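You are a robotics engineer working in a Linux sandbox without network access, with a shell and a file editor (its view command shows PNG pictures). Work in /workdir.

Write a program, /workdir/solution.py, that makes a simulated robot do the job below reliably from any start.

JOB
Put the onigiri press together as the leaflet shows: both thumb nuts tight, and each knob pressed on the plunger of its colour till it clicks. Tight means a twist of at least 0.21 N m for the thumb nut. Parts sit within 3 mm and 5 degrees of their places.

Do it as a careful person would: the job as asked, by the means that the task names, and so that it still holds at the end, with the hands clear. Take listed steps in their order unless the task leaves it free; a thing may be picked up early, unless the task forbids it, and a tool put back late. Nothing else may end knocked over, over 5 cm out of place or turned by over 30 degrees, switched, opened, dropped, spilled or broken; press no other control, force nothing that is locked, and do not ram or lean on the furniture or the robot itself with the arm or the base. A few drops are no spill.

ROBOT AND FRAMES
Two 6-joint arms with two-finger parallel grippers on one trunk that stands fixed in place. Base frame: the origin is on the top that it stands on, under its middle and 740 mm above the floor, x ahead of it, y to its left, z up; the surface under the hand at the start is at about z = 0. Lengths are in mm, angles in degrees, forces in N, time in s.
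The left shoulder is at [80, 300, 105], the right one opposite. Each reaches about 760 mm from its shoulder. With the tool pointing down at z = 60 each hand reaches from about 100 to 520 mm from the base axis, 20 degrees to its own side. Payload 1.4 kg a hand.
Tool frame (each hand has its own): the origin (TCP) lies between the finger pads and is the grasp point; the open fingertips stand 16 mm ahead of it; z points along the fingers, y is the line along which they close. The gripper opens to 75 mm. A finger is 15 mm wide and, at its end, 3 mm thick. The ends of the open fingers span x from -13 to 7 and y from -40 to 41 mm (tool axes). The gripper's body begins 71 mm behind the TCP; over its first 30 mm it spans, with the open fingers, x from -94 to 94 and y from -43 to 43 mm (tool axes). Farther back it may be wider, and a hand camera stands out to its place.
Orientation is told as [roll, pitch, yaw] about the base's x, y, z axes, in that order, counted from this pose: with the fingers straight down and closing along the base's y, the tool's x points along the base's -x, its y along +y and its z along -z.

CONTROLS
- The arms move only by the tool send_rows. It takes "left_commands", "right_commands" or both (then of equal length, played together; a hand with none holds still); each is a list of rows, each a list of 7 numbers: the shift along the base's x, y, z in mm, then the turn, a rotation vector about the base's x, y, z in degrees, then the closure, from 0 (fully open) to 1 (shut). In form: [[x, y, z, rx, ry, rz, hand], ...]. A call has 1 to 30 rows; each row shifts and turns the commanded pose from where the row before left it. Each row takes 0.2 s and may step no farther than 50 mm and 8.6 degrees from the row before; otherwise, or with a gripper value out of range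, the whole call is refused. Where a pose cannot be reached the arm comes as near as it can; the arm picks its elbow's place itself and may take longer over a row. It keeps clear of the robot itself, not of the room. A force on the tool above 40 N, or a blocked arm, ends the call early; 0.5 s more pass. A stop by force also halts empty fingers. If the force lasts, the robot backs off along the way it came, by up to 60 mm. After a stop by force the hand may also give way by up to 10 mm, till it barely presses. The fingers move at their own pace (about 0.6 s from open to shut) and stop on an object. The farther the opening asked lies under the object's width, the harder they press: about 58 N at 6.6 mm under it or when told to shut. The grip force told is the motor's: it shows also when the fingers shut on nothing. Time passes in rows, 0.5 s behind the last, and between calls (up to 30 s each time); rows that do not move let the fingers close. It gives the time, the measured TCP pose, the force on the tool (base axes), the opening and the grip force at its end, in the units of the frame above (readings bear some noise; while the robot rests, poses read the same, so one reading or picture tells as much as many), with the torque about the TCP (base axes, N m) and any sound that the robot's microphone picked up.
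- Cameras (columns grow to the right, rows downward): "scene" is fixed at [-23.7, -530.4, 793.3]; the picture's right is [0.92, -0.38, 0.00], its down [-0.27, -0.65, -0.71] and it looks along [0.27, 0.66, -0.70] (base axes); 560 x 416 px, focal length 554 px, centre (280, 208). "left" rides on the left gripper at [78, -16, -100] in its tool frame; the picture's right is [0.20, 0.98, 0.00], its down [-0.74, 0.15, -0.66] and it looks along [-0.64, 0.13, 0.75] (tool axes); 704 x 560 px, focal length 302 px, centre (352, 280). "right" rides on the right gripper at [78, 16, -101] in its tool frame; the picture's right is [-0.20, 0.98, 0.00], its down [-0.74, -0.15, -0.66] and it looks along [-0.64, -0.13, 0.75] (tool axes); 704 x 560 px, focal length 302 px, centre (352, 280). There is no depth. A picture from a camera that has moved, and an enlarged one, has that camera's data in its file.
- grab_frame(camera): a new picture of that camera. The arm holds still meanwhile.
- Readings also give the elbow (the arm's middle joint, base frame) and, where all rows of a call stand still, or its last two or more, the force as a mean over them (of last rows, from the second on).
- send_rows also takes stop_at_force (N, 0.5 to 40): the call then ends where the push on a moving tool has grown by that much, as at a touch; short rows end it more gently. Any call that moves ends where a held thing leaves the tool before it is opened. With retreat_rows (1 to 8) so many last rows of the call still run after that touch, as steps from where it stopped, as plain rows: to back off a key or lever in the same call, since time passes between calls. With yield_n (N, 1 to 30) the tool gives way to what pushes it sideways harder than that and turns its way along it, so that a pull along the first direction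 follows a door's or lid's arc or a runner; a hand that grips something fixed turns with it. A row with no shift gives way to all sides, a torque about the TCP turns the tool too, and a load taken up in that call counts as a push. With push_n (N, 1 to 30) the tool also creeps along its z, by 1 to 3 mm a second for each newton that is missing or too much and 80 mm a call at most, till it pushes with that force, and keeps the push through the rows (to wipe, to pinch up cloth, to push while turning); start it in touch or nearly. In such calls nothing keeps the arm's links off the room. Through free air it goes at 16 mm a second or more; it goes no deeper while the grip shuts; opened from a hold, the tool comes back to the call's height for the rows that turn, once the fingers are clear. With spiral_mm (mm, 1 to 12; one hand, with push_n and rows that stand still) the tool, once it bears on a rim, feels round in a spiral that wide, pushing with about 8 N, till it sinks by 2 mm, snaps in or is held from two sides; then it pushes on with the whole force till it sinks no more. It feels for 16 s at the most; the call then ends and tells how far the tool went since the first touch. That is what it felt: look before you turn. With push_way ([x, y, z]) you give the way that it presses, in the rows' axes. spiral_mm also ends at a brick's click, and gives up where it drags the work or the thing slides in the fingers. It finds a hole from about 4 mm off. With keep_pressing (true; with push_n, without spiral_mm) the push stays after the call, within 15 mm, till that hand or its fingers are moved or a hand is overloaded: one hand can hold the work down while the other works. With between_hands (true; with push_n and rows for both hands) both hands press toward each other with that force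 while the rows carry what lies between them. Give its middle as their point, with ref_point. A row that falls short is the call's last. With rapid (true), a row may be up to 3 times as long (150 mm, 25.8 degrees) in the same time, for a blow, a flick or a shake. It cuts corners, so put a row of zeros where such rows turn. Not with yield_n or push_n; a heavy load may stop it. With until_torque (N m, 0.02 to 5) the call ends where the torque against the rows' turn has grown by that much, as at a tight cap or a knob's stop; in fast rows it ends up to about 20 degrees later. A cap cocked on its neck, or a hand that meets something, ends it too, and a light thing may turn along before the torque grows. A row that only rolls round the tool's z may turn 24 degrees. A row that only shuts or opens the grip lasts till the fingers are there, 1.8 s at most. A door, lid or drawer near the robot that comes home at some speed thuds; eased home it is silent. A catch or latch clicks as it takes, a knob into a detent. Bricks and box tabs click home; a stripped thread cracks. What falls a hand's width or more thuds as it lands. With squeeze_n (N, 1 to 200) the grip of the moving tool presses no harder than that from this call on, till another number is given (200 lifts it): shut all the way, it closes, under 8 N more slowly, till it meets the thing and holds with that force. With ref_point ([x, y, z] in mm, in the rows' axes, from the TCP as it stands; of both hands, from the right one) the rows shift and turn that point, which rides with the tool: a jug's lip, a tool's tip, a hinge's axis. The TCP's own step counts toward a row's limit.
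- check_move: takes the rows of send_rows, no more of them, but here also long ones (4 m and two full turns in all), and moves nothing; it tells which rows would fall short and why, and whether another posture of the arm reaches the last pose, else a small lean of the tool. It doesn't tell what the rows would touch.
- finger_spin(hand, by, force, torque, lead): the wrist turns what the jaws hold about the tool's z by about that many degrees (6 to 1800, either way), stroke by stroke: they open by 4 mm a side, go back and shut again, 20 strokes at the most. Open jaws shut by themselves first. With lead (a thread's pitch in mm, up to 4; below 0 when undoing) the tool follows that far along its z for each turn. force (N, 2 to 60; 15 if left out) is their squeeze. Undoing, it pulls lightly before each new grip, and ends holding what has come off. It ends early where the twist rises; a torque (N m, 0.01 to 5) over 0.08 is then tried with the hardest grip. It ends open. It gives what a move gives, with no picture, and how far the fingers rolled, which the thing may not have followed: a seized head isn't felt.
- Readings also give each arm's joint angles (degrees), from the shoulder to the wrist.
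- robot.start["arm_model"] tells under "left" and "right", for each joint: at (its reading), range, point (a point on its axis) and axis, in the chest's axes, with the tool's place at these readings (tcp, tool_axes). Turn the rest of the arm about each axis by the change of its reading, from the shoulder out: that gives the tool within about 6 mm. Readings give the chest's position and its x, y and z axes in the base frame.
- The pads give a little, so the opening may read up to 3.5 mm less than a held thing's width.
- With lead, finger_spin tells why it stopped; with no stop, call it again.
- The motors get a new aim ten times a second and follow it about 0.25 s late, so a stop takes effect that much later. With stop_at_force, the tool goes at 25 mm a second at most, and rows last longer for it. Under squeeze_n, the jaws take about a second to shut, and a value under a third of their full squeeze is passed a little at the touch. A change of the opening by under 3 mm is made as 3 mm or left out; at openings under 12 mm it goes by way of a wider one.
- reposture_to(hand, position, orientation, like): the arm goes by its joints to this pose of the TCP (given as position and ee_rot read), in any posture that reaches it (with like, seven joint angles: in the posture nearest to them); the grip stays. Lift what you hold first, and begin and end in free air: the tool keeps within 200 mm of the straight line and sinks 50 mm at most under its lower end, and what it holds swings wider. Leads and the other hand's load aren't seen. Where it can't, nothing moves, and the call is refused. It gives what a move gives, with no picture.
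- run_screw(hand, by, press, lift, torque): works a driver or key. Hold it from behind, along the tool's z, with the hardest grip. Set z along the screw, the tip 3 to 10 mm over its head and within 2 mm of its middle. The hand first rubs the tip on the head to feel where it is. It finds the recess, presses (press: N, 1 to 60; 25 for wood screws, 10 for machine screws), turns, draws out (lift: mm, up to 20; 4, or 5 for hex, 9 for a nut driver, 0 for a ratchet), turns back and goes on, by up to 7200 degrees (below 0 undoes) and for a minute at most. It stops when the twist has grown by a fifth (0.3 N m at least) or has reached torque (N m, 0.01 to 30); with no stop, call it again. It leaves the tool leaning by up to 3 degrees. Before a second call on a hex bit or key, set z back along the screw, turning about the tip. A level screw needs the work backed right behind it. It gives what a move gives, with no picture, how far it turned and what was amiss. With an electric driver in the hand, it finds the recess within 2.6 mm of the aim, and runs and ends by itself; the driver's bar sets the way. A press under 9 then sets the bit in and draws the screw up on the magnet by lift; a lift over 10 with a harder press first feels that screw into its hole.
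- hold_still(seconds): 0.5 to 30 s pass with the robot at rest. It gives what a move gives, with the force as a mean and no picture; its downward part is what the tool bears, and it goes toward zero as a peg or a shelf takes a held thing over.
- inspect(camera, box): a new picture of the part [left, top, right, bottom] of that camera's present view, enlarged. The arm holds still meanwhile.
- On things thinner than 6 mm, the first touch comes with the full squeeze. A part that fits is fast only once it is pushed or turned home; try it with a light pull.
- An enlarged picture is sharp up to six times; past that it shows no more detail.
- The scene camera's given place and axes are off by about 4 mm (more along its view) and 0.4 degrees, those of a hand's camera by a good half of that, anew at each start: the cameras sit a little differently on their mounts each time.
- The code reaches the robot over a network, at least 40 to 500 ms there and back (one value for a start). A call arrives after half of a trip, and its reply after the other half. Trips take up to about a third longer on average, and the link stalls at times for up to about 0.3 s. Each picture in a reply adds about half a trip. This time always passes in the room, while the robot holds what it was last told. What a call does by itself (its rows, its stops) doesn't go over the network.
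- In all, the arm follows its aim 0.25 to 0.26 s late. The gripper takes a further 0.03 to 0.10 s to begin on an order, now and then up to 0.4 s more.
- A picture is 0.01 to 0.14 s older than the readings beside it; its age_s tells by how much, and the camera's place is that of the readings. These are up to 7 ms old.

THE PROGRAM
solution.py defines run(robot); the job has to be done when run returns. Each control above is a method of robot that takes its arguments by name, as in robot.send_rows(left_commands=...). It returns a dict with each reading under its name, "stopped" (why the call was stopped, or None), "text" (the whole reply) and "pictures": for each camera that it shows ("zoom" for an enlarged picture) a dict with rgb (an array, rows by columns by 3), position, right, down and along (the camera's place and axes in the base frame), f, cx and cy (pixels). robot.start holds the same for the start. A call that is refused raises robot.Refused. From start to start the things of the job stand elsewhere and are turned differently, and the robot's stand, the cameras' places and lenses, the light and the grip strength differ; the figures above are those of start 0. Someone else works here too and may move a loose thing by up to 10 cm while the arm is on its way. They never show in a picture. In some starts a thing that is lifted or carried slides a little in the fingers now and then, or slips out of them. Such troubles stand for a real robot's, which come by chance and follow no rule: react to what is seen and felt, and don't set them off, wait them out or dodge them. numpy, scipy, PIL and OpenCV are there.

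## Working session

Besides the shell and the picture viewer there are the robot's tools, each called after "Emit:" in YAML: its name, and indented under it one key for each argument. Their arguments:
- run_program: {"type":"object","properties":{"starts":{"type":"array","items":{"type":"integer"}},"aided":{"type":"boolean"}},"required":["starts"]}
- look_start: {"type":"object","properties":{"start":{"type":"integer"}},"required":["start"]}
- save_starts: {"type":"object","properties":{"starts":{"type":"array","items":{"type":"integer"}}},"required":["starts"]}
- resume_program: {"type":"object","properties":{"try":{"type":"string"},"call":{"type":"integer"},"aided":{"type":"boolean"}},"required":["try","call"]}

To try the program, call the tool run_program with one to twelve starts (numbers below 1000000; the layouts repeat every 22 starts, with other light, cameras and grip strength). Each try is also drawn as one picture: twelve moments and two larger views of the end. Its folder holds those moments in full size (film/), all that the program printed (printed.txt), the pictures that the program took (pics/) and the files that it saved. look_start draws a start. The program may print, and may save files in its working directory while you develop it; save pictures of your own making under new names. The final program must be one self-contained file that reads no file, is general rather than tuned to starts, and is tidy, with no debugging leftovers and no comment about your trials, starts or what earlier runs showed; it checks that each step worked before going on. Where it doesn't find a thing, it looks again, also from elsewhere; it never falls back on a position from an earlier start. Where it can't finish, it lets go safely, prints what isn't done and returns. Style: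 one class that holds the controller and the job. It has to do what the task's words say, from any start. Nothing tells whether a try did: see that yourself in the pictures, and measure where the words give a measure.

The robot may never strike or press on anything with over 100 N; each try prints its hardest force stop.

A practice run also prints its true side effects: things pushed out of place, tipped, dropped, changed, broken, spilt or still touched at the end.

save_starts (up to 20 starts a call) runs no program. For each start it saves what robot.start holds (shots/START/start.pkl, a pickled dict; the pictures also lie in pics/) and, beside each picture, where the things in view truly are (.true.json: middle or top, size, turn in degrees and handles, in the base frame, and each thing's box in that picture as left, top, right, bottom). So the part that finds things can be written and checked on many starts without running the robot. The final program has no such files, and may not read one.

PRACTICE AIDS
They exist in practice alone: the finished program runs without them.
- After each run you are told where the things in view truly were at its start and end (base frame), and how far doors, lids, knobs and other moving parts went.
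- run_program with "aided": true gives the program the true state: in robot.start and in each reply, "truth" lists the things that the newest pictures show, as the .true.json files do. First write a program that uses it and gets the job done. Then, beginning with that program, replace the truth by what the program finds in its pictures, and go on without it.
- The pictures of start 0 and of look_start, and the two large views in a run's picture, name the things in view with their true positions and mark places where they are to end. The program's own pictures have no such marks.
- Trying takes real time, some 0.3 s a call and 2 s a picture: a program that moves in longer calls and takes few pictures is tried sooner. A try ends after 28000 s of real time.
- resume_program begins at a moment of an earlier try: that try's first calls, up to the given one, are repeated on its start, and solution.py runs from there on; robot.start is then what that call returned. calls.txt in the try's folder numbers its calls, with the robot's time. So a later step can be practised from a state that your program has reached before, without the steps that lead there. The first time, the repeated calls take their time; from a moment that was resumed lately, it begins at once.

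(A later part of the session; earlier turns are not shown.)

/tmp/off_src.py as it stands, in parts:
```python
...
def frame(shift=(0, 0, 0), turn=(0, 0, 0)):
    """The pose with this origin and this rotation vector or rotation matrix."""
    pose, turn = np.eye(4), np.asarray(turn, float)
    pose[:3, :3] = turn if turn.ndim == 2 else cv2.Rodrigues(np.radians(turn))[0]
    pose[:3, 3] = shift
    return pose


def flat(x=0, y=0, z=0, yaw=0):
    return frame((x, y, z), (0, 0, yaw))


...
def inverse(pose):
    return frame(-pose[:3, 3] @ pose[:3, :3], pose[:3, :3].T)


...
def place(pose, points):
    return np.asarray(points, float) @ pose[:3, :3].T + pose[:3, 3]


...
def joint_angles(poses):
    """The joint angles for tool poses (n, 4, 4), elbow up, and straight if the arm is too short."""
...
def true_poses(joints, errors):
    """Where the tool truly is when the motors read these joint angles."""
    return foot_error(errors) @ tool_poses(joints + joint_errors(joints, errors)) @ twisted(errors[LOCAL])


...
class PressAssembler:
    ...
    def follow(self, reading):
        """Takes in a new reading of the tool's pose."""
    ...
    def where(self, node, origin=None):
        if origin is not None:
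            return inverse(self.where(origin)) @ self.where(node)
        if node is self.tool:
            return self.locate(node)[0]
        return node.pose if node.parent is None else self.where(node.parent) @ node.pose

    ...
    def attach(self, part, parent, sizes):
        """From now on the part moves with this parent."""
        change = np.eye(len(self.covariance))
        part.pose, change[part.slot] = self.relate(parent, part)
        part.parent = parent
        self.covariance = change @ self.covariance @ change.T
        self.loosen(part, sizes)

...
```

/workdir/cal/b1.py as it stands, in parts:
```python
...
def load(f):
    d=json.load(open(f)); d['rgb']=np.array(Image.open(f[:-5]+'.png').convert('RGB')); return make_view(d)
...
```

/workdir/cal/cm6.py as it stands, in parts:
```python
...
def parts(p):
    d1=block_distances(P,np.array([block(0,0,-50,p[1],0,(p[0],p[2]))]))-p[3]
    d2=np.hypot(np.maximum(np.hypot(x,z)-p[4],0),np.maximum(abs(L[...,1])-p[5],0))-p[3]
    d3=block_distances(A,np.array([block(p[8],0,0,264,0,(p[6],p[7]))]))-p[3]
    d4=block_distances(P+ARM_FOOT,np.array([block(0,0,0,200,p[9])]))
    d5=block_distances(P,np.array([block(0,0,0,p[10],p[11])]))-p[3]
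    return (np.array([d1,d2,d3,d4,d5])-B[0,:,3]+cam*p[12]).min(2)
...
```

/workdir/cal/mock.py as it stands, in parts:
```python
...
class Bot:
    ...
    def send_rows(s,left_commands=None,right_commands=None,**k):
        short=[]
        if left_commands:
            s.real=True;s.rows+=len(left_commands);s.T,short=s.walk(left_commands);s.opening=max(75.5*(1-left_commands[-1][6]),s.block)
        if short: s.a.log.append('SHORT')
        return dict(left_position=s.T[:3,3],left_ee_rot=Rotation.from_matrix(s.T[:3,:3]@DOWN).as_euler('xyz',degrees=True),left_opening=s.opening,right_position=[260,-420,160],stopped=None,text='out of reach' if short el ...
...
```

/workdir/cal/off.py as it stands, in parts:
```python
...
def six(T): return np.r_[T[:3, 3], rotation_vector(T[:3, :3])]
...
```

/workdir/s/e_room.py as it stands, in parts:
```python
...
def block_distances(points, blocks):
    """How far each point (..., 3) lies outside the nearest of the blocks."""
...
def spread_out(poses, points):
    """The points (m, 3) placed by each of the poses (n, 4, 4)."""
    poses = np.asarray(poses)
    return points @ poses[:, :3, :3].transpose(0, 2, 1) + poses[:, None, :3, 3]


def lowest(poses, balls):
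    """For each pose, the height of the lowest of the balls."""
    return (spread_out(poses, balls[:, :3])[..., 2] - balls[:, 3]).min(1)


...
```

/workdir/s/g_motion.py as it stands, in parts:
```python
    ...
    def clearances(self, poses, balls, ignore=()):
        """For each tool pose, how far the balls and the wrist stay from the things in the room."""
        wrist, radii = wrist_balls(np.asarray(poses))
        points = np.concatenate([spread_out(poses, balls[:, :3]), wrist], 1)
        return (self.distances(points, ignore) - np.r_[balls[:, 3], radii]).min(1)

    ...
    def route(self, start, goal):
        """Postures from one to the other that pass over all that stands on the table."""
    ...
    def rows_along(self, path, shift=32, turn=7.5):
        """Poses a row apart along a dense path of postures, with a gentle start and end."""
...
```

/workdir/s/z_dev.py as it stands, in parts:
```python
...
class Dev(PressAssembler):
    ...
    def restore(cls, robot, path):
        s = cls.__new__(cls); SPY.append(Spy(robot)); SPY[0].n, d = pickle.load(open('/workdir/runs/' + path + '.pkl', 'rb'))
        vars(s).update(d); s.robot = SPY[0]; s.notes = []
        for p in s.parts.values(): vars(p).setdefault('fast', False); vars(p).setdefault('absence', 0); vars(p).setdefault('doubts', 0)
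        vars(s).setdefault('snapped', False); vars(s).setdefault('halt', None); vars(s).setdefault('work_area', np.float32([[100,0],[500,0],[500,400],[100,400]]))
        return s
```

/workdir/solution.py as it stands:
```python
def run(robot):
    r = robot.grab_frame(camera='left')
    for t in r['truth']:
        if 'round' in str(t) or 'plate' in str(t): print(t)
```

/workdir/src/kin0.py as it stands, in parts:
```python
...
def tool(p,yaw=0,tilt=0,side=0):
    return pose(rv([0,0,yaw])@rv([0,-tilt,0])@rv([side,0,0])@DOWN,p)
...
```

View /tmp/m419.png

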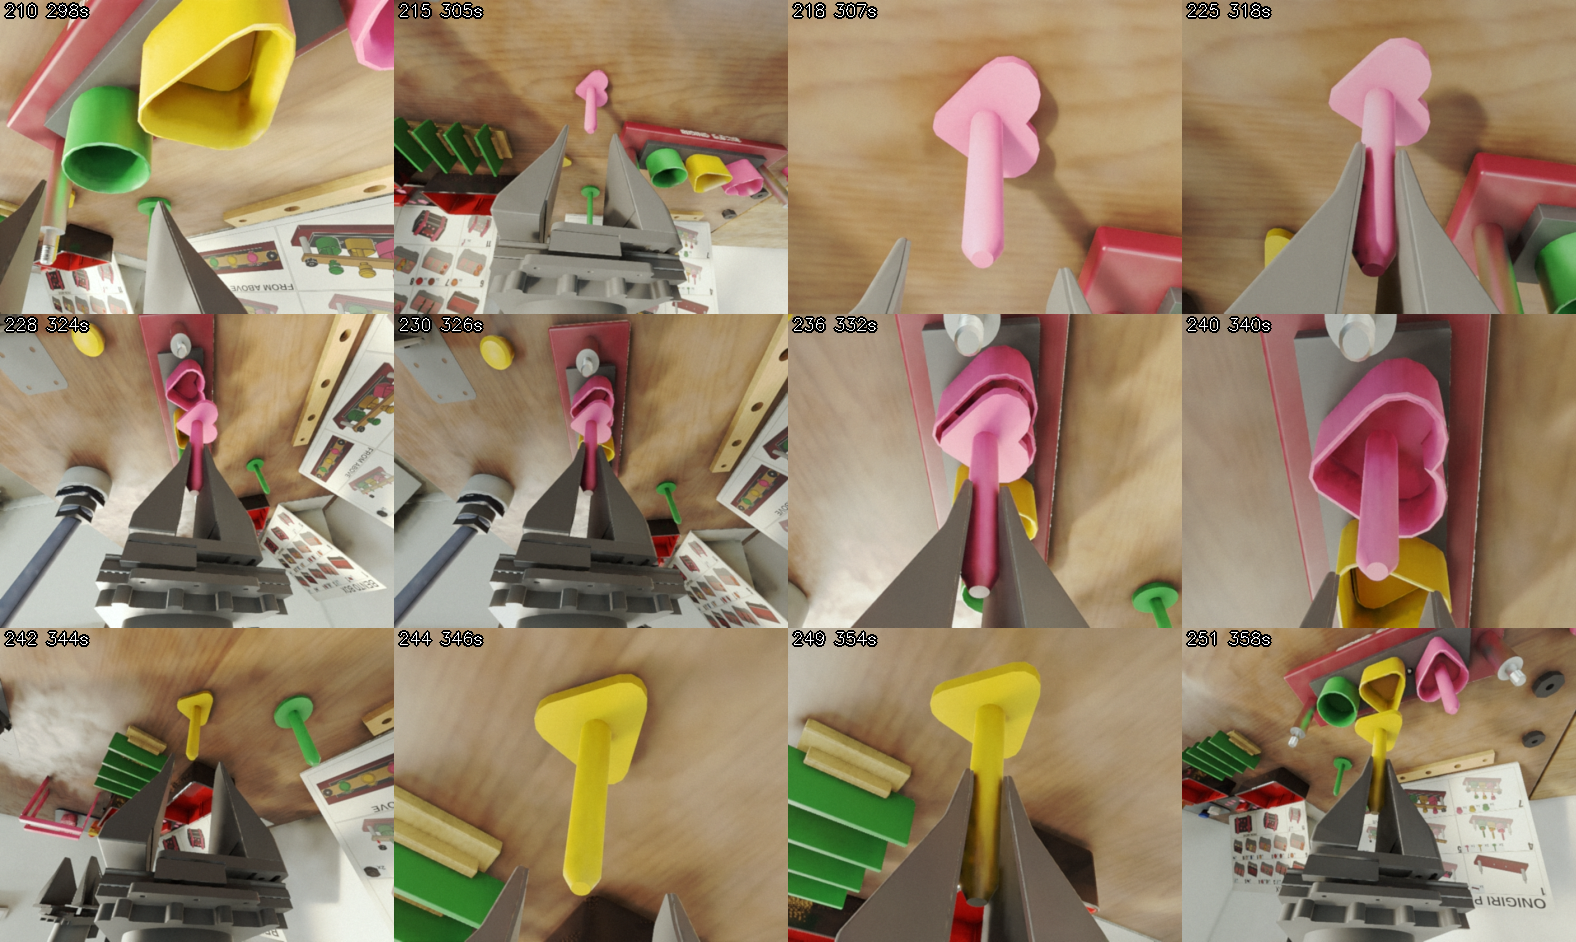

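Emit:
resume_program:
  try: "052_start419"
  call: 228
  aided: true

```text
start 419: the program ran to its end; ended at 325 s after 1 calls; force stops 0; side effects: press heart plunger is still touched; picture: runs/056_start419/film.png
truly, at the start (base frame, mm): onigiri press base middle [256.0, 129.0, 57.0], turned -94.0 degrees; mould plate middle [404.0, 135.0, 9.0], turned -88.0 degrees; heart ring middle [110.0, 169.0, 18.0], turned 117.0 degrees; heart plunger middle [163.0, -55.0, 45.0], turned 8.0 degrees; triangle ring middle [93.0, 37.0, 18.0], turned 11.0 degrees; triangle plunger middle [296.0, -105.0, 45.0], turned 114.0 degrees; round ring middle [429.0, -131.0, 18.0], turned 81.0 degrees; round plunger middle [398.0, -35.0, 45.0], turned 71.0 degrees; guide bar middle [489.0, 144.0, 6.0], turned 91.0 degrees; pink knob middle [282.0, 338.0, 15.0], turned 60.0 degrees; yellow knob middle [160.0, 252.0, 15.0], turned -112.0 degrees; green knob middle [170.0, 311.0, 15.0], turned 162.0 degrees; thumb nut middle [351.0, 325.0, 9.0], turned 0.0 degrees; thumb nut middle [454.0, 333.0, 9.0], turned 32.0 degrees; upper bento tier middle [405.0, -265.0, 26.0], turned -87.0 degrees; green divider middle [270.0, -285.0, 25.0], turned -90.0 degrees
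truly, at the end (base frame, mm): onigiri press base middle [256.0, 129.0, 57.0], turned -94.0 degrees; mould plate middle [256.0, 129.0, 29.0], turned -94.0 degrees; heart ring middle [261.0, 192.0, 49.0], turned -94.0 degrees; heart plunger middle [263.0, 191.0, 171.0], turned -94.0 degrees; triangle ring middle [254.0, 133.0, 49.0], turned 26.0 degrees; triangle plunger middle [296.0, -105.0, 45.0], turned 114.0 degrees; round ring middle [253.0, 66.0, 49.0], turned 61.0 degrees; round plunger middle [398.0, -35.0, 45.0], turned 71.0 degrees; guide bar middle [489.0, 144.0, 6.0], turned 91.0 degrees; pink knob middle [282.0, 338.0, 15.0], turned 60.0 degrees; yellow knob middle [160.0, 252.0, 15.0], turned -112.0 degrees; green knob middle [170.0, 311.0, 15.0], turned 162.0 degrees; thumb nut middle [351.0, 325.0, 9.0], turned 0.0 degrees; pink band middle [190.0, -440.0, 50.0], turned -90.0 degrees; bento box middle [320.0, -475.0, 23.0], turned -90.0 degrees; green divider middle [270.0, -325.0, 25.0], turned -90.0 degrees
{'name': 'mould plate', 'centre': [256.0, 129.0, 29.0], 'size': [196.0, 56.0, 17.0], 'yaw': -94.0, 'tilt': 0, 'foot_top_z': [20.0, 37.0]}
{'name': 'round ring', 'centre': [253.0, 66.0, 49.0], 'size': [50.0, 50.0, 36.0], 'yaw': 61.0, 'tilt': 0, 'foot_top_z': [31.0, 67.0]}
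{'name': 'round plunger', 'centre': [398.0, -35.0, 45.0], 'size': [42.0, 42.0, 90.0], 'yaw': 71.0, 'tilt': 0, 'foot_top_z': [0.0, 90.0]}
```

```bash
cd /workdir; sed -n '1,/def look/p' s/g_motion.py
```

```text
    # ------------------------------------------------------------ planning

    def held(self):
        return next((part for part in self.parts.values() if part.parent is self.tool), None)

    def margins(self, joints):
        """How far each posture lies inside the joints' limits; below 0 it is out of reach."""
        return np.minimum(joints - self.limits[:, 0], self.limits[:, 1] - joints).min(-1)

    def balls(self, opening=None):
        """The outline of the gripper with what it holds, in the tool's axes."""
        balls, part = gripper_balls(self.reply['left_opening'] if opening is None else opening), self.held()
        if part:
            load = part_balls(part)
            balls = np.r_[balls, np.c_[place(part.pose, load[:, :3]), load[:, 3]]]
        return balls

    def distances(self, points, ignore=()):
        """How far each point (..., 3) lies from the things in the room, the table aside."""
        slant = np.radians(LEAFLET_LEAN)
        distances = (self.leaflet - points[..., 0]) * np.cos(slant) + points[..., 2] * np.sin(slant)
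        near = (points[..., 0] < 190) | (points[..., 1] < -130)
        x, y, z = self.reply['right_position']
        robot = np.r_[ROBOT_BLOCKS, [block(x, y, z - 20, 450, 50, (80, 10))]]
        distances[near] = np.minimum(distances[near], block_distances(points[near], robot))
        for part in self.parts.values():
            if part.pose is None or part.parent is self.tool or any(part is other for other in ignore):
                continue
            local = place(inverse(self.where(part)), points)
            near = (abs(local - part.middle) < abs(part.corners - part.middle).max(0) + 70).all(-1)
            distances[near] = np.minimum(distances[near], block_distances(local[near], part.blocks))
        return distances

    def clearances(self, poses, balls, ignore=()):
        """For each tool pose, how far the balls and the wrist stay from the things in the room."""
        wrist, radii = wrist_balls(np.asarray(poses))
        points = np.concatenate([spread_out(poses, balls[:, :3]), wrist], 1)
        return (self.distances(points, ignore) - np.r_[balls[:, 3], radii]).min(1)

    def raised(self, pose, height, balls, spare=18):
        """A posture above the pose with all balls over that height, leaning outward if it must."""
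        outward = unit((pose[:3, 3] - ARM_FOOT) * [1, 1, 0])
        changes = product(range(-24, 64, 4), (0, -30, 30, 60, 100, -70, -120))
        options = np.array([frame(pose[:3, 3] + slide * outward, tilt * np.cross(outward, UP))
                            @ frame(turn=pose[:3, :3])
                            for tilt, slide in sorted(changes, key=lambda pair: np.abs(pair).sum())])
        options[:, 2, 3] += np.maximum(height - lowest(options, balls), 0)
        joints = motor_angles(options, self.errors)
        reachable = np.flatnonzero(self.margins(joints) > 1.5)
        for batch in np.array_split(reachable, [4, 20]):
            fine = (elbow_room(options[batch]) > spare - 10) & (self.clearances(options[batch], balls) > spare + 1)
            if fine.any():
                return joints[batch[fine.argmax()]]
        return None

    def leg(self, start, end):
        """Close postures from one to the other: straight up or down if one is over the other."""
        first, last = true_poses(np.array([start, end]), self.errors)
        if length((last - first)[:2, 3]) < 35 and abs(end[5] - start[5]) < 30:
            path = motor_angles([first] + straight(first, last, 6, 1.5), self.errors)
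            if self.margins(path).min() > 0:
                return path
        return np.linspace(start, end, int(abs(end - start).max() / 1.5) + 2)

    def route(self, start, goal):
        """Postures from one to the other that pass over all that stands on the table."""
        balls = self.balls()
        ends = true_poses(np.array([start, goal]), self.errors)
        end_room, end_height = self.clearances(ends, balls), lowest(ends, balls)
        for spare, height in product((24, 16, 9, 4), (0, 105, 135, 165, 200, 240)):
            corners = [start, *[self.raised(end, height, balls, spare) for end in ends if height], goal]
            if any(corner is None for corner in corners):
                continue
            path = np.concatenate([self.leg(a, b) for a, b in zip(corners, corners[1:])])
            poses = true_poses(path, self.errors)
            room, above = self.clearances(poses, balls), lowest(poses, balls)
            sideways = length((poses[:, None, :2, 3] - ends[:, :2, 3]))
            turned = abs(path[:, None, 5] - [start[5], goal[5]])
            away = np.maximum(sideways + turned / 2 - 15, 0)
            need_room = np.minimum(spare, (np.minimum(end_room - 3, 18) + (0.1 + spare / 100) * away).min(1))
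            climb = min(spare / 12, 0.8) * np.maximum(away - 25, 0)
            need_height = np.minimum(98, (end_height - 3 + climb).min(1))
            if (room > need_room).all() and (above > need_height).all() and self.allowed(path):
                return path
        return None

    def detour(self, start, goal):
        """The same by way of a high posture, well away from the robot's own body."""
        for swing, roll in product((start[0], goal[0]), (start[5], goal[5], 0)):
            between = np.r_[swing, PARKED[1:5], roll]
            first = self.route(start, between)
            second = None if first is None else self.route(between, goal)
            if second is not None:
                return np.concatenate([first, second])
        raise Trouble('no free way for the arm')

    def allowed(self, path, opening=None):
        """Whether the robot, which keeps well clear of itself, would go through these postures."""
        poses = tool_poses(path[np.unique(np.linspace(0, len(path) - 1, 24, dtype=int))])
        if elbow_room(poses).min() > 45:
            return True
        if opening and abs(opening - self.reply['left_opening']) > 3:
            self.open_to(opening)
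        lead = tool_poses(np.linspace(self.tool.joints, path[0], 5)[1:-1])
        reply = self.robot.check_move(left_commands=rows_through([self.command, *lead, *poses], self.closure))
        short = re.search(r'short: row ([\d, ]+)', reply['text'])
        return not short or max(map(int, re.findall(r'\d+', short[1]))) <= len(lead)

    # ------------------------------------------------------------ moving

    def take(self, reply):
        """Takes in the readings of a reply."""
        self.reply = reply
        self.halt = reply['stopped'] or ('out of reach' if 'out of reach' in reply['text'] else None)
        self.snapped |= any(word in str(reply.get('heard')) for word in ('snap', 'click'))
        self.follow(read_pose(reply))

    def send(self, readings, **options):
        """Commands these poses, one a row or more. Gives False if the robot stopped early."""
        readings = [pose for start, end in zip([self.command, *readings], readings)
                    for pose in straight(start, end, 48, 25 if options.get('rapid') else 8.5)]
        rows = rows_through([self.command, *readings], self.closure)
        for first in range(0, len(rows), 30):
            self.take(self.robot.send_rows(left_commands=rows[first:first + 30], **options))
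            if self.halt:
                self.command = self.tool.reading
                return False
            self.command = readings[min(first + 29, len(rows) - 1)]
        return True

    def move(self, readings, **options):
        """The same for a move through free air, which nothing should stop."""
        if not self.send(readings, **options):
            raise Trouble('the arm was stopped: %s' % self.halt)

    def rows_along(self, path, shift=32, turn=7.5):
        """Poses a row apart along a dense path of postures, with a gentle start and end."""
        poses = np.concatenate([[self.command], tool_poses(path)[1:]])
        steps = [gap(a, b) for a, b in zip(poses, poses[1:])]
        durations = [max(length(step[:3]) / shift, length(step[3:]) / turn, 1e-6) for step in steps]
        progress = np.r_[0, np.cumsum(durations)]
        count = int(progress[-1] + 2)
        paces = np.r_[0.5, np.ones(count - 2), 0.5]
        rows = []
        for mark in np.cumsum(paces) / paces.sum() * progress[-1]:
            i = min(np.searchsorted(progress, mark), len(steps)) - 1
            rows.append(poses[i] @ twisted(steps[i] * (mark - progress[i]) / (progress[i + 1] - progress[i])))
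        return rows

    def travel(self, goal):
        """Goes to a posture through free air."""
        if self.margins(goal) < 0:
            raise Trouble('a pose is out of reach')
        for _ in range(3):
            path = self.route(self.tool.joints, goal)
            if self.send(self.rows_along(self.detour(self.tool.joints, goal) if path is None else path)):
                return self.come_to_rest()
            if self.reply['stopped']:
                break
        raise Trouble('the arm was stopped: %s' % self.halt)

    def come_to_rest(self):
        """Waits for an arm that trails far behind, and allows for the lag that it keeps."""
        for limit in (12, 12, 18):
            lag = gap(self.tool.reading, self.command)
            self.said('lag', lag)
            if length(lag[:3]) < limit and length(lag[3:]) < limit / 3:
                self.command = self.command @ twisted(-0.25 * lag)
                return
            self.move([self.command] * 2)
        self.command = self.tool.reading
        raise Trouble('the arm is held back')

    def readings_for(self, poses):
        joints = motor_angles(poses, self.errors)
        if self.margins(joints).min() < -0.5:
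            raise Trouble('a pose is out of reach')
        return tool_poses(joints)

    def glide(self, goal, shift=12, **options):
        """Moves the tool straight to a true pose. Gives False if it was stopped."""
        return self.send(straight(self.command, self.readings_for([goal])[0], shift), **options)

    def settle(self, goal, tolerance=0.5):
        """Brings the tool onto a true pose close by, against the friction of its joints."""
        for _ in range(5):
            reading = self.readings_for([goal])[0]
            miss = gap(self.tool.reading, reading)
            if length(miss[:3]) < tolerance and length(miss[3:]) < 1.5 * tolerance:
                return
            if not self.send(straight(self.command, self.command @ twisted(0.8 * miss))):
                return

    def open_to(self, opening):
        self.closure = closure_for(opening)
        self.send([self.command] * 2)

    # ------------------------------------------------------------ looking

    def look(self, *parts, points=()):
```

Emit:
resume_program:
  try: "052_start419"
  call: 242
  aided: true

```text
start 419: the program ran to its end; ended at 345 s after 1 calls; force stops 0; side effects: none; picture: runs/057_start419/film.png
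truly, at the start (base frame, mm): onigiri press base middle [256.0, 129.0, 57.0], turned -94.0 degrees; mould plate middle [404.0, 135.0, 9.0], turned -88.0 degrees; heart ring middle [110.0, 169.0, 18.0], turned 117.0 degrees; heart plunger middle [163.0, -55.0, 45.0], turned 8.0 degrees; triangle ring middle [93.0, 37.0, 18.0], turned 11.0 degrees; triangle plunger middle [296.0, -105.0, 45.0], turned 114.0 degrees; round ring middle [429.0, -131.0, 18.0], turned 81.0 degrees; round plunger middle [398.0, -35.0, 45.0], turned 71.0 degrees; guide bar middle [489.0, 144.0, 6.0], turned 91.0 degrees; pink knob middle [282.0, 338.0, 15.0], turned 60.0 degrees; yellow knob middle [160.0, 252.0, 15.0], turned -112.0 degrees; green knob middle [170.0, 311.0, 15.0], turned 162.0 degrees; thumb nut middle [351.0, 325.0, 9.0], turned 0.0 degrees; thumb nut middle [454.0, 333.0, 9.0], turned 32.0 degrees; upper bento tier middle [405.0, -265.0, 26.0], turned -87.0 degrees; green divider middle [270.0, -285.0, 25.0], turned -90.0 degrees
truly, at the end (base frame, mm): onigiri press base middle [256.0, 129.0, 57.0], turned -94.0 degrees; mould plate middle [256.0, 129.0, 29.0], turned -94.0 degrees; heart ring middle [261.0, 192.0, 49.0], turned -94.0 degrees; triangle ring middle [254.0, 133.0, 49.0], turned 26.0 degrees; triangle plunger middle [296.0, -105.0, 45.0], turned 114.0 degrees; round ring middle [253.0, 66.0, 49.0], turned 61.0 degrees; round plunger middle [398.0, -35.0, 45.0], turned 71.0 degrees; guide bar middle [489.0, 144.0, 6.0], turned 91.0 degrees; pink knob middle [282.0, 338.0, 15.0], turned 60.0 degrees; yellow knob middle [160.0, 252.0, 15.0], turned -112.0 degrees; thumb nut middle [351.0, 325.0, 9.0], turned 0.0 degrees; thumb nut middle [454.0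, 333.0, 9.0], turned 32.0 degrees; pink band middle [190.0, -440.0, 50.0], turned -90.0 degrees; green divider middle [270.0, -205.0, 25.0], turned -90.0 degrees; bento box middle [320.0, -475.0, 23.0], turned -90.0 degrees; green divider middle [270.0, -325.0, 25.0], turned -90.0 degrees
{'name': 'mould plate', 'centre': [256.0, 129.0, 29.0], 'size': [196.0, 56.0, 17.0], 'yaw': -94.0, 'tilt': 0, 'foot_top_z': [20.0, 37.0]}
{'name': 'round ring', 'centre': [253.0, 66.0, 49.0], 'size': [50.0, 50.0, 36.0], 'yaw': 61.0, 'tilt': 0, 'foot_top_z': [31.0, 67.0]}
{'name': 'round plunger', 'centre': [398.0, -35.0, 45.0], 'size': [42.0, 42.0, 90.0], 'yaw': 71.0, 'tilt': 0, 'foot_top_z': [0.0, 90.0]}
```

Emit:
resume_program:
  try: "052_start419"
  call: 249
  aided: true

```text
start 419: the program ran to its end; ended at 355 s after 1 calls; force stops 0; side effects: press triangle plunger is still touched; picture: runs/058_start419/film.png
truly, at the start (base frame, mm): onigiri press base middle [256.0, 129.0, 57.0], turned -94.0 degrees; mould plate middle [404.0, 135.0, 9.0], turned -88.0 degrees; heart ring middle [110.0, 169.0, 18.0], turned 117.0 degrees; heart plunger middle [163.0, -55.0, 45.0], turned 8.0 degrees; triangle ring middle [93.0, 37.0, 18.0], turned 11.0 degrees; triangle plunger middle [296.0, -105.0, 45.0], turned 114.0 degrees; round ring middle [429.0, -131.0, 18.0], turned 81.0 degrees; round plunger middle [398.0, -35.0, 45.0], turned 71.0 degrees; guide bar middle [489.0, 144.0, 6.0], turned 91.0 degrees; pink knob middle [282.0, 338.0, 15.0], turned 60.0 degrees; yellow knob middle [160.0, 252.0, 15.0], turned -112.0 degrees; green knob middle [170.0, 311.0, 15.0], turned 162.0 degrees; thumb nut middle [351.0, 325.0, 9.0], turned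 0.0 degrees; thumb nut middle [454.0, 333.0, 9.0], turned 32.0 degrees; upper bento tier middle [405.0, -265.0, 26.0], turned -87.0 degrees; green divider middle [270.0, -285.0, 25.0], turned -90.0 degrees
truly, at the end (base frame, mm): onigiri press base middle [256.0, 129.0, 57.0], turned -94.0 degrees; mould plate middle [256.0, 129.0, 29.0], turned -94.0 degrees; triangle ring middle [254.0, 133.0, 49.0], turned 26.0 degrees; triangle plunger middle [298.0, -105.0, 70.0], turned 114.0 degrees; round ring middle [253.0, 66.0, 49.0], turned 61.0 degrees; round plunger middle [398.0, -35.0, 45.0], turned 71.0 degrees; guide bar middle [489.0, 144.0, 6.0], turned 91.0 degrees; pink knob middle [282.0, 338.0, 15.0], turned 60.0 degrees; thumb nut middle [351.0, 325.0, 9.0], turned 0.0 degrees; thumb nut middle [454.0, 333.0, 9.0], turned 32.0 degrees; pink band middle [190.0, -440.0, 50.0], turned -90.0 degrees; green divider middle [270.0, -205.0, 25.0], turned -90.0 degrees; green divider middle [270.0, -245.0, 25.0], turned -90.0 degrees; bento box middle [320.0, -475.0, 23.0], turned -90.0 degrees; green divider middle [270.0, -325.0, 25.0], turned -90.0 degrees; divider rack middle [270.0, -265.0, 9.0], turned -90.0 degrees
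{'name': 'mould plate', 'centre': [256.0, 129.0, 29.0], 'size': [196.0, 56.0, 17.0], 'yaw': -94.0, 'tilt': 0, 'foot_top_z': [20.0, 37.0]}
{'name': 'round ring', 'centre': [253.0, 66.0, 49.0], 'size': [50.0, 50.0, 36.0], 'yaw': 61.0, 'tilt': 0, 'foot_top_z': [31.0, 67.0]}
{'name': 'round plunger', 'centre': [398.0, -35.0, 45.0], 'size': [42.0, 42.0, 90.0], 'yaw': 71.0, 'tilt': 0, 'foot_top_z': [0.0, 90.0]}
```

```bash
cd /workdir; sed -n '/# -* picking/,/# -* placing/p' s/h_handle.py; python3 - <<'E'
import json,numpy as np
np.set_printoptions(precision=1,suppress=True)
for n in ('276_left','278_zoom','283_zoom','285_left','287_left','294_zoom'):
    j=json.load(open('runs/052_start419/pics/%s.json'%n)); print(n,{k:(np.round(v,2).tolist() if k in('position','along') else None) for k,v in j.items() if k in('position','along')})
E
```

```text
    # ------------------------------------------------------------ picking

    def pick(self, part):
        """Finds the part and grips it. Gives False if there is no room or reach for that."""
        for _ in range(8):
            self.find(part)
            plan, planned_at = self.choose_grip(part), self.where(part)
            if plan is None:
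                return False
            self.said('plan', part.name, plan.way.tilt, plan.opening, plan.cost)

            def unmoved():
                shift = gap(planned_at, self.where(part))
                return part.sure and length(shift[:3]) < 6 and length(shift[3:6 if part.period else 5]) < 8

            def grip_pose():
                return self.where(part) @ plan.way.pose

            def hover_pose():
                return self.where(part) @ plan.hover

            self.closure = closure_for(plan.opening)
            above = self.raised(hover_pose(), 105, self.balls(plan.opening))
            if above is not None:
                self.travel(above)
                self.look()
            if not unmoved():
                continue
            self.travel(motor_angles([hover_pose()], self.errors)[0])
            if part.name not in self.look(part) and part.name not in self.look():
                self.lose(part)
            if not unmoved() or self.room_along(self.where(self.tool), grip_pose(), plan.opening, part) < -1:
                continue
            if plan.opening < plan.way.width + 20:
                self.settle(self.backed_off(hover_pose() @ frame((0, 0, 9)), part, 5))
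                self.look(part)
            unhindered = self.glide(grip_pose(), stop_at_force=14)
            if unhindered or length(gap(self.where(self.tool), grip_pose())[:3]) < 3:
                self.settle(grip_pose(), 0.9)
                if self.grip(part, plan.way):
                    self.lift(25)
                    self.check_hold()
                    self.look(part)
                    self.said('hold', gap(inverse(plan.way.pose), part.pose))
                    return True
            self.open_to(plan.opening)
            self.glide(hover_pose())
            self.lose(part)
        raise Trouble('the %s could not be gripped' % part.name)

    def make_room(self, part):
        """Moves the nearest loose part away from one that can't be gripped."""
        def apart(other):
            return block_distances(place(inverse(self.where(part)), self.outline_of(other)), part.blocks).min()

        loose = [other for other in self.known() if other.parent is None and other.name not in (part.name, 'base')]
        for other in sorted(loose, key=apart):
            if apart(other) < 70 and self.pick(other):
                return self.put_down(other)
        self.lose(part)
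        raise Trouble('there is no way to grip the %s' % part.name)

    def grip(self, part, way):
        """Shuts the fingers on the part, which squares it between the pads."""
        self.open_to(0)
        self.said('grip', part.name, self.reply['left_opening'], way.width)
        if abs(self.reply['left_opening'] - way.width + 1) > 4:
            return False
        part.came_from = self.where(part)
        self.attach(part, self.tool, (0.4, 3, 0.4, 2, 0.7, 3))
        self.constrain(part, self.tool, inverse(way.pose), [0, 16, 0, 6, 0, 6 * way.square], way.jaws)
        self.width, part.sure = self.reply['left_opening'], True
        return True

    def holding(self):
        return self.reply['left_opening'] > max(self.width - 9, 4)

    def check_hold(self):
        if not self.holding():
            raise Trouble('the %s slipped out of the fingers' % self.held().name)

    def lose(self, part):
        """Takes the part to be missing. Unless it stood on the table, it may now lie anyhow."""
        pose = self.where(part)
        part.fallen = part.fallen or lean(pose) > 3 or pose[2, 3] > 4
        self.assume(part, None, flat(*pose[:2, 3], yaw=heading(pose)), 5 * ON_TABLE)
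        part.sure, part.score = False, 0

    # ------------------------------------------------------------ placing
276_left {'position': [242.9, 6.9, 205.9], 'along': [0.44, -0.7, -0.57]}
278_zoom {'position': [243.0, 5.5, 202.4], 'along': [0.44, -0.69, -0.57]}
283_zoom {'position': [250.8, -10.7, 165.5], 'along': [0.43, -0.7, -0.57]}
285_left {'position': [167.2, 179.8, 264.1], 'along': [0.73, -0.36, -0.58]}
287_left {'position': [164.7, 181.3, 227.3], 'along': [0.73, -0.35, -0.58]}
294_zoom {'position': [164.6, 179.2, 207.7], 'along': [0.73, -0.35, -0.58]}
```

```bash
cd /workdir; cp final_v1.py solution.py; sed -n 1,60p cal/mock.py | cut -c1-220; cat s/d_arm.py | head -120
```

```text
from off import *
def keepout(Ts,opening):
    p=[9.14,43.63,17.55,114.04,53.38,-5.59,49.4,-5.84,-1.29,78.14,34.31,55.23];Ts=np.array(Ts);Q=joint_angles(Ts);sw=np.radians(-Q[:,0]);U=np.c_[np.cos(sw),np.sin(sw),0*sw]
    B=gripper_balls(opening);P=np.einsum('nij,kj->nki',Ts[:,:3,:3],B[:,:3])+Ts[:,None,:3,3]-ARM_FOOT
    V=np.cross(UP,U);L=np.stack([(P*U[:,None]).sum(-1),(P*V[:,None]).sum(-1),P[...,2]],-1)
    q2=np.radians(Q[:,1])[:,None];x,z=L[...,0]-20,L[...,2]-105
    A=np.stack([x*np.cos(q2)-z*np.sin(q2),L[...,1],x*np.sin(q2)+z*np.cos(q2)],-1)
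    d=[block_distances(P,np.array([block(0,0,-50,50.6,0,(15.3,89.2))]))-21.3,np.hypot(np.maximum(np.hypot(x,z)-29.3,0),np.maximum(abs(L[...,1])-7.9,0))-21.3,
       block_distances(A,np.array([block(-20,0,0,264,0,(30,16.9))]))-21.3,block_distances(P+ARM_FOOT,np.array([block(0,0,0,200,55)]))]
    return (np.array(d)-B[:,3]-4.5*(B[:,0]>20)).min((0,2))+4
class Bot:
    Refused=KeyError
    def __init__(s,start): s.start=start;s.T=read_pose(start);s.opening=75;s.checks=0;s.rows=0;s.block=0
    def walk(s,rows):
        T=s.T;short=[]
        for i,r in enumerate(rows):
            G=frame(T[:3,3]+r[:3],frame(turn=r[3:6])[:3,:3]@T[:3,:3]);P=np.array(straight(T,G,6,3))
            ok=(keepout(P,s.opening)>0)&(s.a.margins(joint_angles(P))>-1.5)
            if not ok.all():
                short.append(i+1);n=ok.argmin()
                if s.real: return (P[n-1] if n else T),short
            T=G
        return T,short
    def check_move(s,left_commands):
        s.checks+=1;s.real=False;T,short=s.walk(left_commands)
        return {'text':'would fall short: row '+', '.join(map(str,short))+' (' if short else 'ok'}
    def send_rows(s,left_commands=None,right_commands=None,**k):
        short=[]
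        if left_commands:
            s.real=True;s.rows+=len(left_commands);s.T,short=s.walk(left_commands);s.opening=max(75.5*(1-left_commands[-1][6]),s.block)
        if short: s.a.log.append('SHORT')
        return dict(left_position=s.T[:3,3],left_ee_rot=Rotation.from_matrix(s.T[:3,:3]@DOWN).as_euler('xyz',degrees=True),left_opening=s.opening,right_position=[260,-420,160],stopped=None,text='out of reach' if short el
class Mock(PressAssembler):
    def look(s,*p,**k):
        s.pictures+=1
        for x in s.parts.values(): x.seen=s.pictures
        return {x.name:Record(good=True) for x in s.parts.values()}
    def said(s,*w):
        if w[0]=='plan': s.log.append('%s:%d/%.0f'%(''.join(x[:2] for x in w[1].split()),w[2],w[4]))
    def mishap(s,t):
        import traceback
        s.log.append('**%s@%s**'%(str(t)[:28],'<'.join(f.name for f in traceback.extract_tb(t.__traceback__)[::-1][:3])));s.bad+=1
    def finished(s,p):
        pass
    def grip(s,part,way):
        s.robot.block=way.width-1;return super().grip(part,way)
    def release(s,part,parent,*a,**k):
        s.robot.block=0;super().release(part,parent,*a,**k)
    def lower(s,part,target,radii=None):
        s.glide(target()@inverse(part.pose));return True
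    def press_home(s,k): k.fast=True
    def tighten(s,nut):
        s.choose_sweep(nut);nut.fast=True;nut.pose=nut.pose@flat(z=-8)
def mock(k):
    a=layout(k);a.__class__=Mock;a.robot=Bot(a.robot.start);a.robot.a=a;a.log=[];a.bad=0
    a.work_area=cv2.convexHull(np.float32(np.vstack([a.outline_of(p) for p in a.known()])[:,:2]));a.lift(25)
    return a
if __name__=='__main__':
    for k in map(int,sys.argv[1:]):
        t0=time.time();a=mock(k);a.assemble();a.leave();a.log+=['FAILED']*bool(a.next_step())
# ---------------------------------------------------------------- the left arm

ARM_FOOT = np.array([60.0, 300.0, 0.0])
SHOULDER_AT = np.array([20.0, 105.0])
UPPER_ARM, FOREARM, FOREARM_BEND, WRIST = 264.0, 252.2, 13.76, 74.0
TCP_FROM_WRIST = np.array([44.0, 0.0, 166.3])
ARM_JOINTS = [0, 1, 3, 4, 5, 6]
PARKED = np.array([0.0, -15.0, 75.0, 80.0, 90.0, 0.0])
STIFFNESS = np.array([80.0, 80.0, 80.0, 8.0, 8.0, 6.0])  # N m per radian

# What the readings miss: joint offsets, the sag of three joints, a twist of the arm's foot, and a
# twist of the tool that holds only near the present posture.
OFFSETS, SAG, FOOT, LOCAL = slice(0, 6), slice(6, 9), slice(9, 15), slice(15, 21)
ERROR_MEAN = np.r_[np.zeros(6), 0.06, 0.0, 0.35, 0, 0, -1, 0, -0.9, 0, np.zeros(6)]
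ERROR_SPREAD = np.r_[0.4, 0.8, 1.2, 2.3, 1.4, 2.6, 0.06, 0.15, 0.25, 5, 2.5, 2.5, 0.2, 0.3, 0.1,
                     [0.5] * 3, [0.2] * 3]


def link_ends(joints):
    """The elbow, the forearm's end and the wrist as (reach, height), for joint angles (..., 6)."""
    upper = joints[..., 1]
    slopes = np.radians([upper, upper + joints[..., 2] - FOREARM_BEND, joints[..., 1:4].sum(-1)])
    links = [size * np.stack([np.sin(slope), np.cos(slope)], -1)
             for size, slope in zip((UPPER_ARM, FOREARM, WRIST), slopes)]
    return SHOULDER_AT + np.cumsum(links, 0)


def tool_poses(joints):
    """The tool's poses for joint angles (n, 6)."""
    swing = Rotation.from_euler('z', -joints[:, :1], degrees=True)
    angles = np.c_[joints[:, 1:4].sum(1) - 180, joints[:, 4] - 90, joints[:, 5]]
    poses = np.tile(np.eye(4), (len(joints), 1, 1))
    poses[:, :3, :3] = (swing * Rotation.from_euler('YXZ', angles, degrees=True)).as_matrix() @ DOWN
    reach, height = link_ends(joints)[2].T
    poses[:, :3, 3] = (ARM_FOOT + swing.apply(np.c_[reach, 0 * reach, height])
                       + poses[:, :3, :3] @ TCP_FROM_WRIST)
    return poses


def joint_angles(poses):
    """The joint angles for tool poses (n, 4, 4), elbow up, and straight if the arm is too short."""
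    wrist = poses[:, :3, 3] - poses[:, :3, :3] @ TCP_FROM_WRIST - ARM_FOOT
    swing = -np.arctan2(wrist[:, 1], wrist[:, 0])
    hand = Rotation.from_euler('z', swing[:, None]).as_matrix() @ poses[:, :3, :3] @ DOWN
    pitch = np.pi + np.arctan2(hand[:, 0, 2], hand[:, 2, 2])
    tilt = np.pi / 2 - np.arcsin(np.clip(hand[:, 1, 2], -1, 1))
    roll = np.arctan2(hand[:, 1, 0], hand[:, 1, 1])
    reach = length(wrist[:, :2]) - SHOULDER_AT[0] - WRIST * np.sin(pitch)
    height = wrist[:, 2] - SHOULDER_AT[1] - WRIST * np.cos(pitch)
    cosine = (reach ** 2 + height ** 2 - UPPER_ARM ** 2 - FOREARM ** 2) / (2 * UPPER_ARM * FOREARM)
    bend = np.arccos(np.clip(cosine, -1, 1))
    upper = np.arctan2(reach, height) - np.arctan2(FOREARM * np.sin(bend), UPPER_ARM + FOREARM * cosine)
    elbow = bend + np.radians(FOREARM_BEND)
    return np.degrees(np.c_[swing, upper, elbow, pitch - upper - elbow, tilt, roll])


def wrist_balls(poses):
    """For tool poses (n, 4, 4), the centres of balls round the wrist's motors, and their radii."""
    wrist = poses[:, :3, 3] - poses[:, :3, :3] @ TCP_FROM_WRIST
    across = unit(np.cross(UP, wrist - ARM_FOOT))
    outward = unit(np.cross(poses[:, :3, 2], across))
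    back = np.cross(outward, across)
    steps = np.stack([48 * outward, 75 * outward, 40 * (outward + back), WRIST * back], 1)
    return wrist[:, None] + steps, np.array([35, 36, 36, 45])


def joint_errors(joints, errors):
    """How far the true joint angles lie from the readings: offsets, and sag under the arm's weight."""
    elbow, forearm, wrist = link_ends(joints)[..., 0]
    tool = tool_poses(joints)
    hand = length(place(inverse(frame(ARM_FOOT)), (tool @ [-40, 0, -100, 1])[:, :3])[:, :2])
    weights = np.array([13, 10, 7, 9])[:, None] / 1000
    levers = np.array([(SHOULDER_AT[0] + elbow) / 2, (elbow + forearm) / 2, wrist, hand])
    torques = [(weights * (levers - pivot))[first:].sum(0)
               for first, pivot in enumerate((SHOULDER_AT[0], elbow, forearm))]
    deviation = np.tile(errors[OFFSETS], (len(joints), 1))
    deviation[:, 1:4] += np.transpose(torques) * errors[SAG]
    return deviation


def foot_error(errors):
    return frame(ARM_FOOT) @ twisted(errors[FOOT]) @ frame(-ARM_FOOT)


def true_poses(joints, errors):
    """Where the tool truly is when the motors read these joint angles."""
    return foot_error(errors) @ tool_poses(joints + joint_errors(joints, errors)) @ twisted(errors[LOCAL])


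def motor_angles(poses, errors):
    """The readings of the joints at which the tool truly has these poses."""
    true = joint_angles(inverse(foot_error(errors)) @ np.asarray(poses) @ inverse(twisted(errors[LOCAL])))
    return true - joint_errors(true, errors)


def yielding(joints, point, force):
    """How far the soft joints give way when a point of the tool presses down with this force."""
    heights = (tool_poses(joints + np.r_[np.zeros((1, 6)), 0.1 * np.eye(6)]) @ np.r_[point, 1])[:, 2]
    levers = (heights[1:] - heights[0]) / np.radians(0.1) / 1000
    return np.degrees(force * levers / STIFFNESS)
```

```bash
cd /workdir/cal; cat off.py | cut -c1-240; grep -n "def part_balls" -A14 ../s/*.py | cut -d- -f3- | cut -c1-140
```

```text
import os;os.environ['OMP_NUM_THREADS']='1';os.environ['OPENBLAS_NUM_THREADS']='1'
import sys,pickle,glob,time,json
exec(compile(''.join(open(f).read() for f in sorted(glob.glob('/workdir/s/[a-x]_*.py'))),'/tmp/off_src.py','exec'))
open('/tmp/off_src.py','w').write(''.join(open(f).read() for f in sorted(glob.glob('/workdir/s/[a-x]_*.py'))))
np.set_printoptions(precision=2, suppress=True, linewidth=200)
def six(T): return np.r_[T[:3, 3], rotation_vector(T[:3, :3])]
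def tpose(t):
    T=flat(*t['centre'][:2],0,t['yaw']);n=t['name']
    return T@flat(0,-4.3 if 'triangle' in n else .8 if 'heart' in n else 0)
def restore(path):
    s=PressAssembler.__new__(PressAssembler);vars(s).update(pickle.load(open('/workdir/runs/'+path+'.pkl','rb'))[1]);return s
FILL={7:[('green knob',250,420)],3:[('thumb nut',300,430)],20:[('thumb nut',330,350)]}
def layout(k):
    a=PressAssembler(Record(start=pickle.load(open(f'/workdir/shots/{k}/start.pkl','rb'))))
    th=json.load(open(f'/workdir/shots/{k}/pics/000_right.true.json'))['things']+[dict(name=n,centre=[x,y,0],yaw=0) for n,x,y in FILL.get(k,[])]
    for t in th:
        for p in a.parts.values():
            if p.pose is None and (t['name'].split()[-2:]==p.name.split()[-2:] or p.kind=='base' and 'press base' in t['name']):
                a.assume(p,None,tpose(t if p.kind!='base' else {**t,'yaw':t['yaw']%180-180}),ON_TABLE);p.sure=True;break
    a.place_leaflet();return a
../s/e_room.py:71:def part_balls(part):
    """Points that outline a part, as balls in its own axes."""
    points = [part.corners[::max(len(part.corners) // 70, 1)]]
    for x, y, z, a, b, height, radius in part.blocks:
        levels = np.linspace(z - height, z + height, int(height // 6) + 2)
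        around = circle(radius, 8) if radius else [(u, v) for u in np.linspace(-a, a, 23) for v in (-b, 0, b)]
        points.append([(x + u, y + v, level) for u, v in around for level in levels])
    points = np.concatenate(points)
    return np.c_[points, np.zeros(len(points))]


def closing_lines(part):
    """The lines across the part: the jaws' axes (y closes), the width, and how far the contacts are offset."""
    height, _, shifts = GRIPS[part.kind]
    if part.kind in ('plate', 'bar'):
```

```bash
cd /workdir/cal; cat > knock.py <<'E'
from mock import *
a=restore('053_start419/heart_plunger')
st=pickle.load(open('/workdir/shots/1/start.pkl','rb'))
a.robot=Bot(st);a.robot.a=a;a.log=[]
a.said=lambda *w:None
def reading(n):
    j=json.load(open('/workdir/runs/052_start419/pics/%s.json'%n))
    T=frame(j['position'],np.array([j['right'],j['down'],j['along']]).T);return T@inverse(a.mount)
A,B=reading('283_zoom'),reading('285_left')
p=a.parts['triangle plunger'];ring=a.parts['round ring']
a.follow(A);a.command=A;a.robot.T=A
print('plunger',six(a.where(p)),'tool',six(a.where(a.tool))[:3],'ring',six(a.where(ring)))
p.pose=flat(z=25)@p.pose;a.attach(p,a.tool,ON_TABLE);a.reply['left_opening']=11
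goal=joint_angles(B[None])[0];print(a.tool.joints,goal)
path=a.route(a.tool.joints,goal);rows=a.rows_along(path);print(len(rows),'rows')
balls=a.balls()
for r in rows:
    T=true_poses(joint_angles(r[None]),a.errors)
    P=spread_out(T,balls[:,:3])[0]
    d=block_distances(place(inverse(a.where(ring)),P),ring.blocks)-balls[:,3]
    print((T[0]@p.pose)[:3,3],'low %.0f room %.0f ring %.0f'%(lowest(T,balls)[0],a.clearances(T,balls)[0],d.min()),joint_angles(r[None])[0])
E
python3 knock.py
```

```text
plunger [ 302.45 -104.61    0.2     0.01   -0.05   -5.58] tool [ 302.13 -101.4    82.81] ring [254.56  65.07  30.69   0.02   0.15 -19.49]
[58.55 42.93 53.22 69.7  87.88 -9.21] [40.21 -4.58 94.24 76.64 91.47  3.59]
12 rows
[ 303.22 -105.89   40.22] low 40 room 45 ring 100 [58.53 41.5  52.38 70.5  87.87 -9.21]
[ 304.73 -108.39   70.35] low 69 room 95 ring 122 [58.48 39.22 49.74 72.5  87.84 -9.22]
[ 306.23 -110.88  100.64] low 98 room 95 ring 139 [58.44 37.76 45.66 75.11 87.82 -9.23]
[309.02 -89.64 114.92] low 112 room 87 ring 124 [56.77 33.73 48.93 75.93 88.15 -8.06]
[310.04 -60.17 122.63] low 120 room 70 ring 104 [54.58 28.66 54.93 76.02 88.59 -6.52]
[308.56 -30.32 128.59] low 127 room 51 ring 86 [52.38 23.57 60.95 76.12 89.03 -4.97]
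[304.62  -0.38 132.69] low 131 room 39 ring 73 [50.18 18.47 66.98 76.21 89.47 -3.42]
[298.3   29.35 134.84] low 134 room 31 ring 68 [47.97 13.36 73.02 76.3  89.91 -1.87]
[289.72  58.56 134.99] low 134 room 38 ring 67 [45.76  8.24 79.07 76.4  90.36 -0.31]
[279.01  86.98 133.08] low 133 room 56 ring 66 [43.54  3.11 85.14 76.49 90.8   1.25]
[266.38 114.33 129.07] low 129 room 48 ring 62 [41.32 -2.03 91.22 76.59 91.25  2.82]
[259.43 127.47 126.29] low 126 room 36 ring 62 [40.21 -4.59 94.24 76.64 91.47  3.59]
```

```bash
cd /workdir; cat > solution.py <<'E'
def run(robot):
    def show(tag):
        r = robot.grab_frame(camera='scene')
        print(tag, r['time_s'], r['left_position'], [(t['name'], t['centre'], t['tilt']) for t in r['truth'] if t['name'] in ('round ring', 'triangle plunger')])
    show('start')
    robot.send_rows(left_commands=[[0, 0, 30, 0, 0, 0, 1]] * 5)
    show('up')
    robot.send_rows(left_commands=[[-5, 29, 0, 0, 0, 1.5, 1]] * 8)
    show('over')
E
```

```text
(no output)
```

Emit:
resume_program:
  try: "052_start419"
  call: 249
  aided: true

```text
start 419: the program crashed; ended at 355 s after 1 calls; force stops 0; side effects: press triangle plunger is still touched; picture: runs/059_start419/film.png
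truly, at the start (base frame, mm): onigiri press base middle [256.0, 129.0, 57.0], turned -94.0 degrees; mould plate middle [404.0, 135.0, 9.0], turned -88.0 degrees; heart ring middle [110.0, 169.0, 18.0], turned 117.0 degrees; heart plunger middle [163.0, -55.0, 45.0], turned 8.0 degrees; triangle ring middle [93.0, 37.0, 18.0], turned 11.0 degrees; triangle plunger middle [296.0, -105.0, 45.0], turned 114.0 degrees; round ring middle [429.0, -131.0, 18.0], turned 81.0 degrees; round plunger middle [398.0, -35.0, 45.0], turned 71.0 degrees; guide bar middle [489.0, 144.0, 6.0], turned 91.0 degrees; pink knob middle [282.0, 338.0, 15.0], turned 60.0 degrees; yellow knob middle [160.0, 252.0, 15.0], turned -112.0 degrees; green knob middle [170.0, 311.0, 15.0], turned 162.0 degrees; thumb nut middle [351.0, 325.0, 9.0], turned 0.0 degrees; thumb nut middle [454.0, 333.0, 9.0], turned 32.0 degrees; upper bento tier middle [405.0, -265.0, 26.0], turned -87.0 degrees; green divider middle [270.0, -285.0, 25.0], turned -90.0 degrees
truly, at the end (base frame, mm): onigiri press base middle [256.0, 129.0, 57.0], turned -94.0 degrees; mould plate middle [256.0, 129.0, 29.0], turned -94.0 degrees; triangle ring middle [254.0, 133.0, 49.0], turned 26.0 degrees; triangle plunger middle [298.0, -105.0, 70.0], turned 114.0 degrees; round ring middle [253.0, 66.0, 49.0], turned 61.0 degrees; round plunger middle [398.0, -35.0, 45.0], turned 71.0 degrees; guide bar middle [489.0, 144.0, 6.0], turned 91.0 degrees; pink knob middle [282.0, 338.0, 15.0], turned 60.0 degrees; thumb nut middle [351.0, 325.0, 9.0], turned 0.0 degrees; thumb nut middle [454.0, 333.0, 9.0], turned 32.0 degrees; pink band middle [190.0, -440.0, 50.0], turned -90.0 degrees; green divider middle [270.0,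 -205.0, 25.0], turned -90.0 degrees; green divider middle [270.0, -245.0, 25.0], turned -90.0 degrees; bento box middle [320.0, -475.0, 23.0], turned -90.0 degrees; green divider middle [270.0, -325.0, 25.0], turned -90.0 degrees; divider rack middle [270.0, -265.0, 9.0], turned -90.0 degrees
Traceback (most recent call last):
  File "solution.py", line 5, in run
    show('start')
    ~~~~^^^^^^^^^
  File "solution.py", line 4, in show
    print(tag, r['time_s'], r['left_position'], [(t['name'], t['centre'], t['tilt']) for t in r['truth'] if t['name'] in ('round ring', 'triangle plunger')])
               ~^^^^^^^^^^
KeyError: 'time_s'
```

```bash
cd /workdir; cat > solution.py <<'E'
def run(robot):
    def show(tag):
        r = robot.grab_frame(camera='scene')
        print(tag, [(t['name'], t['centre'], t['tilt']) for t in r['truth'] if t['name'] in ('round ring', 'triangle plunger')])
    show('start')
    robot.send_rows(left_commands=[[0, 0, 30, 0, 0, 0, 1]] * 5)
    show('up')
    robot.send_rows(left_commands=[[-5, 29, 0, 0, 0, 1.5, 1]] * 8)
    show('over')
E
```

```text
(no output)
```

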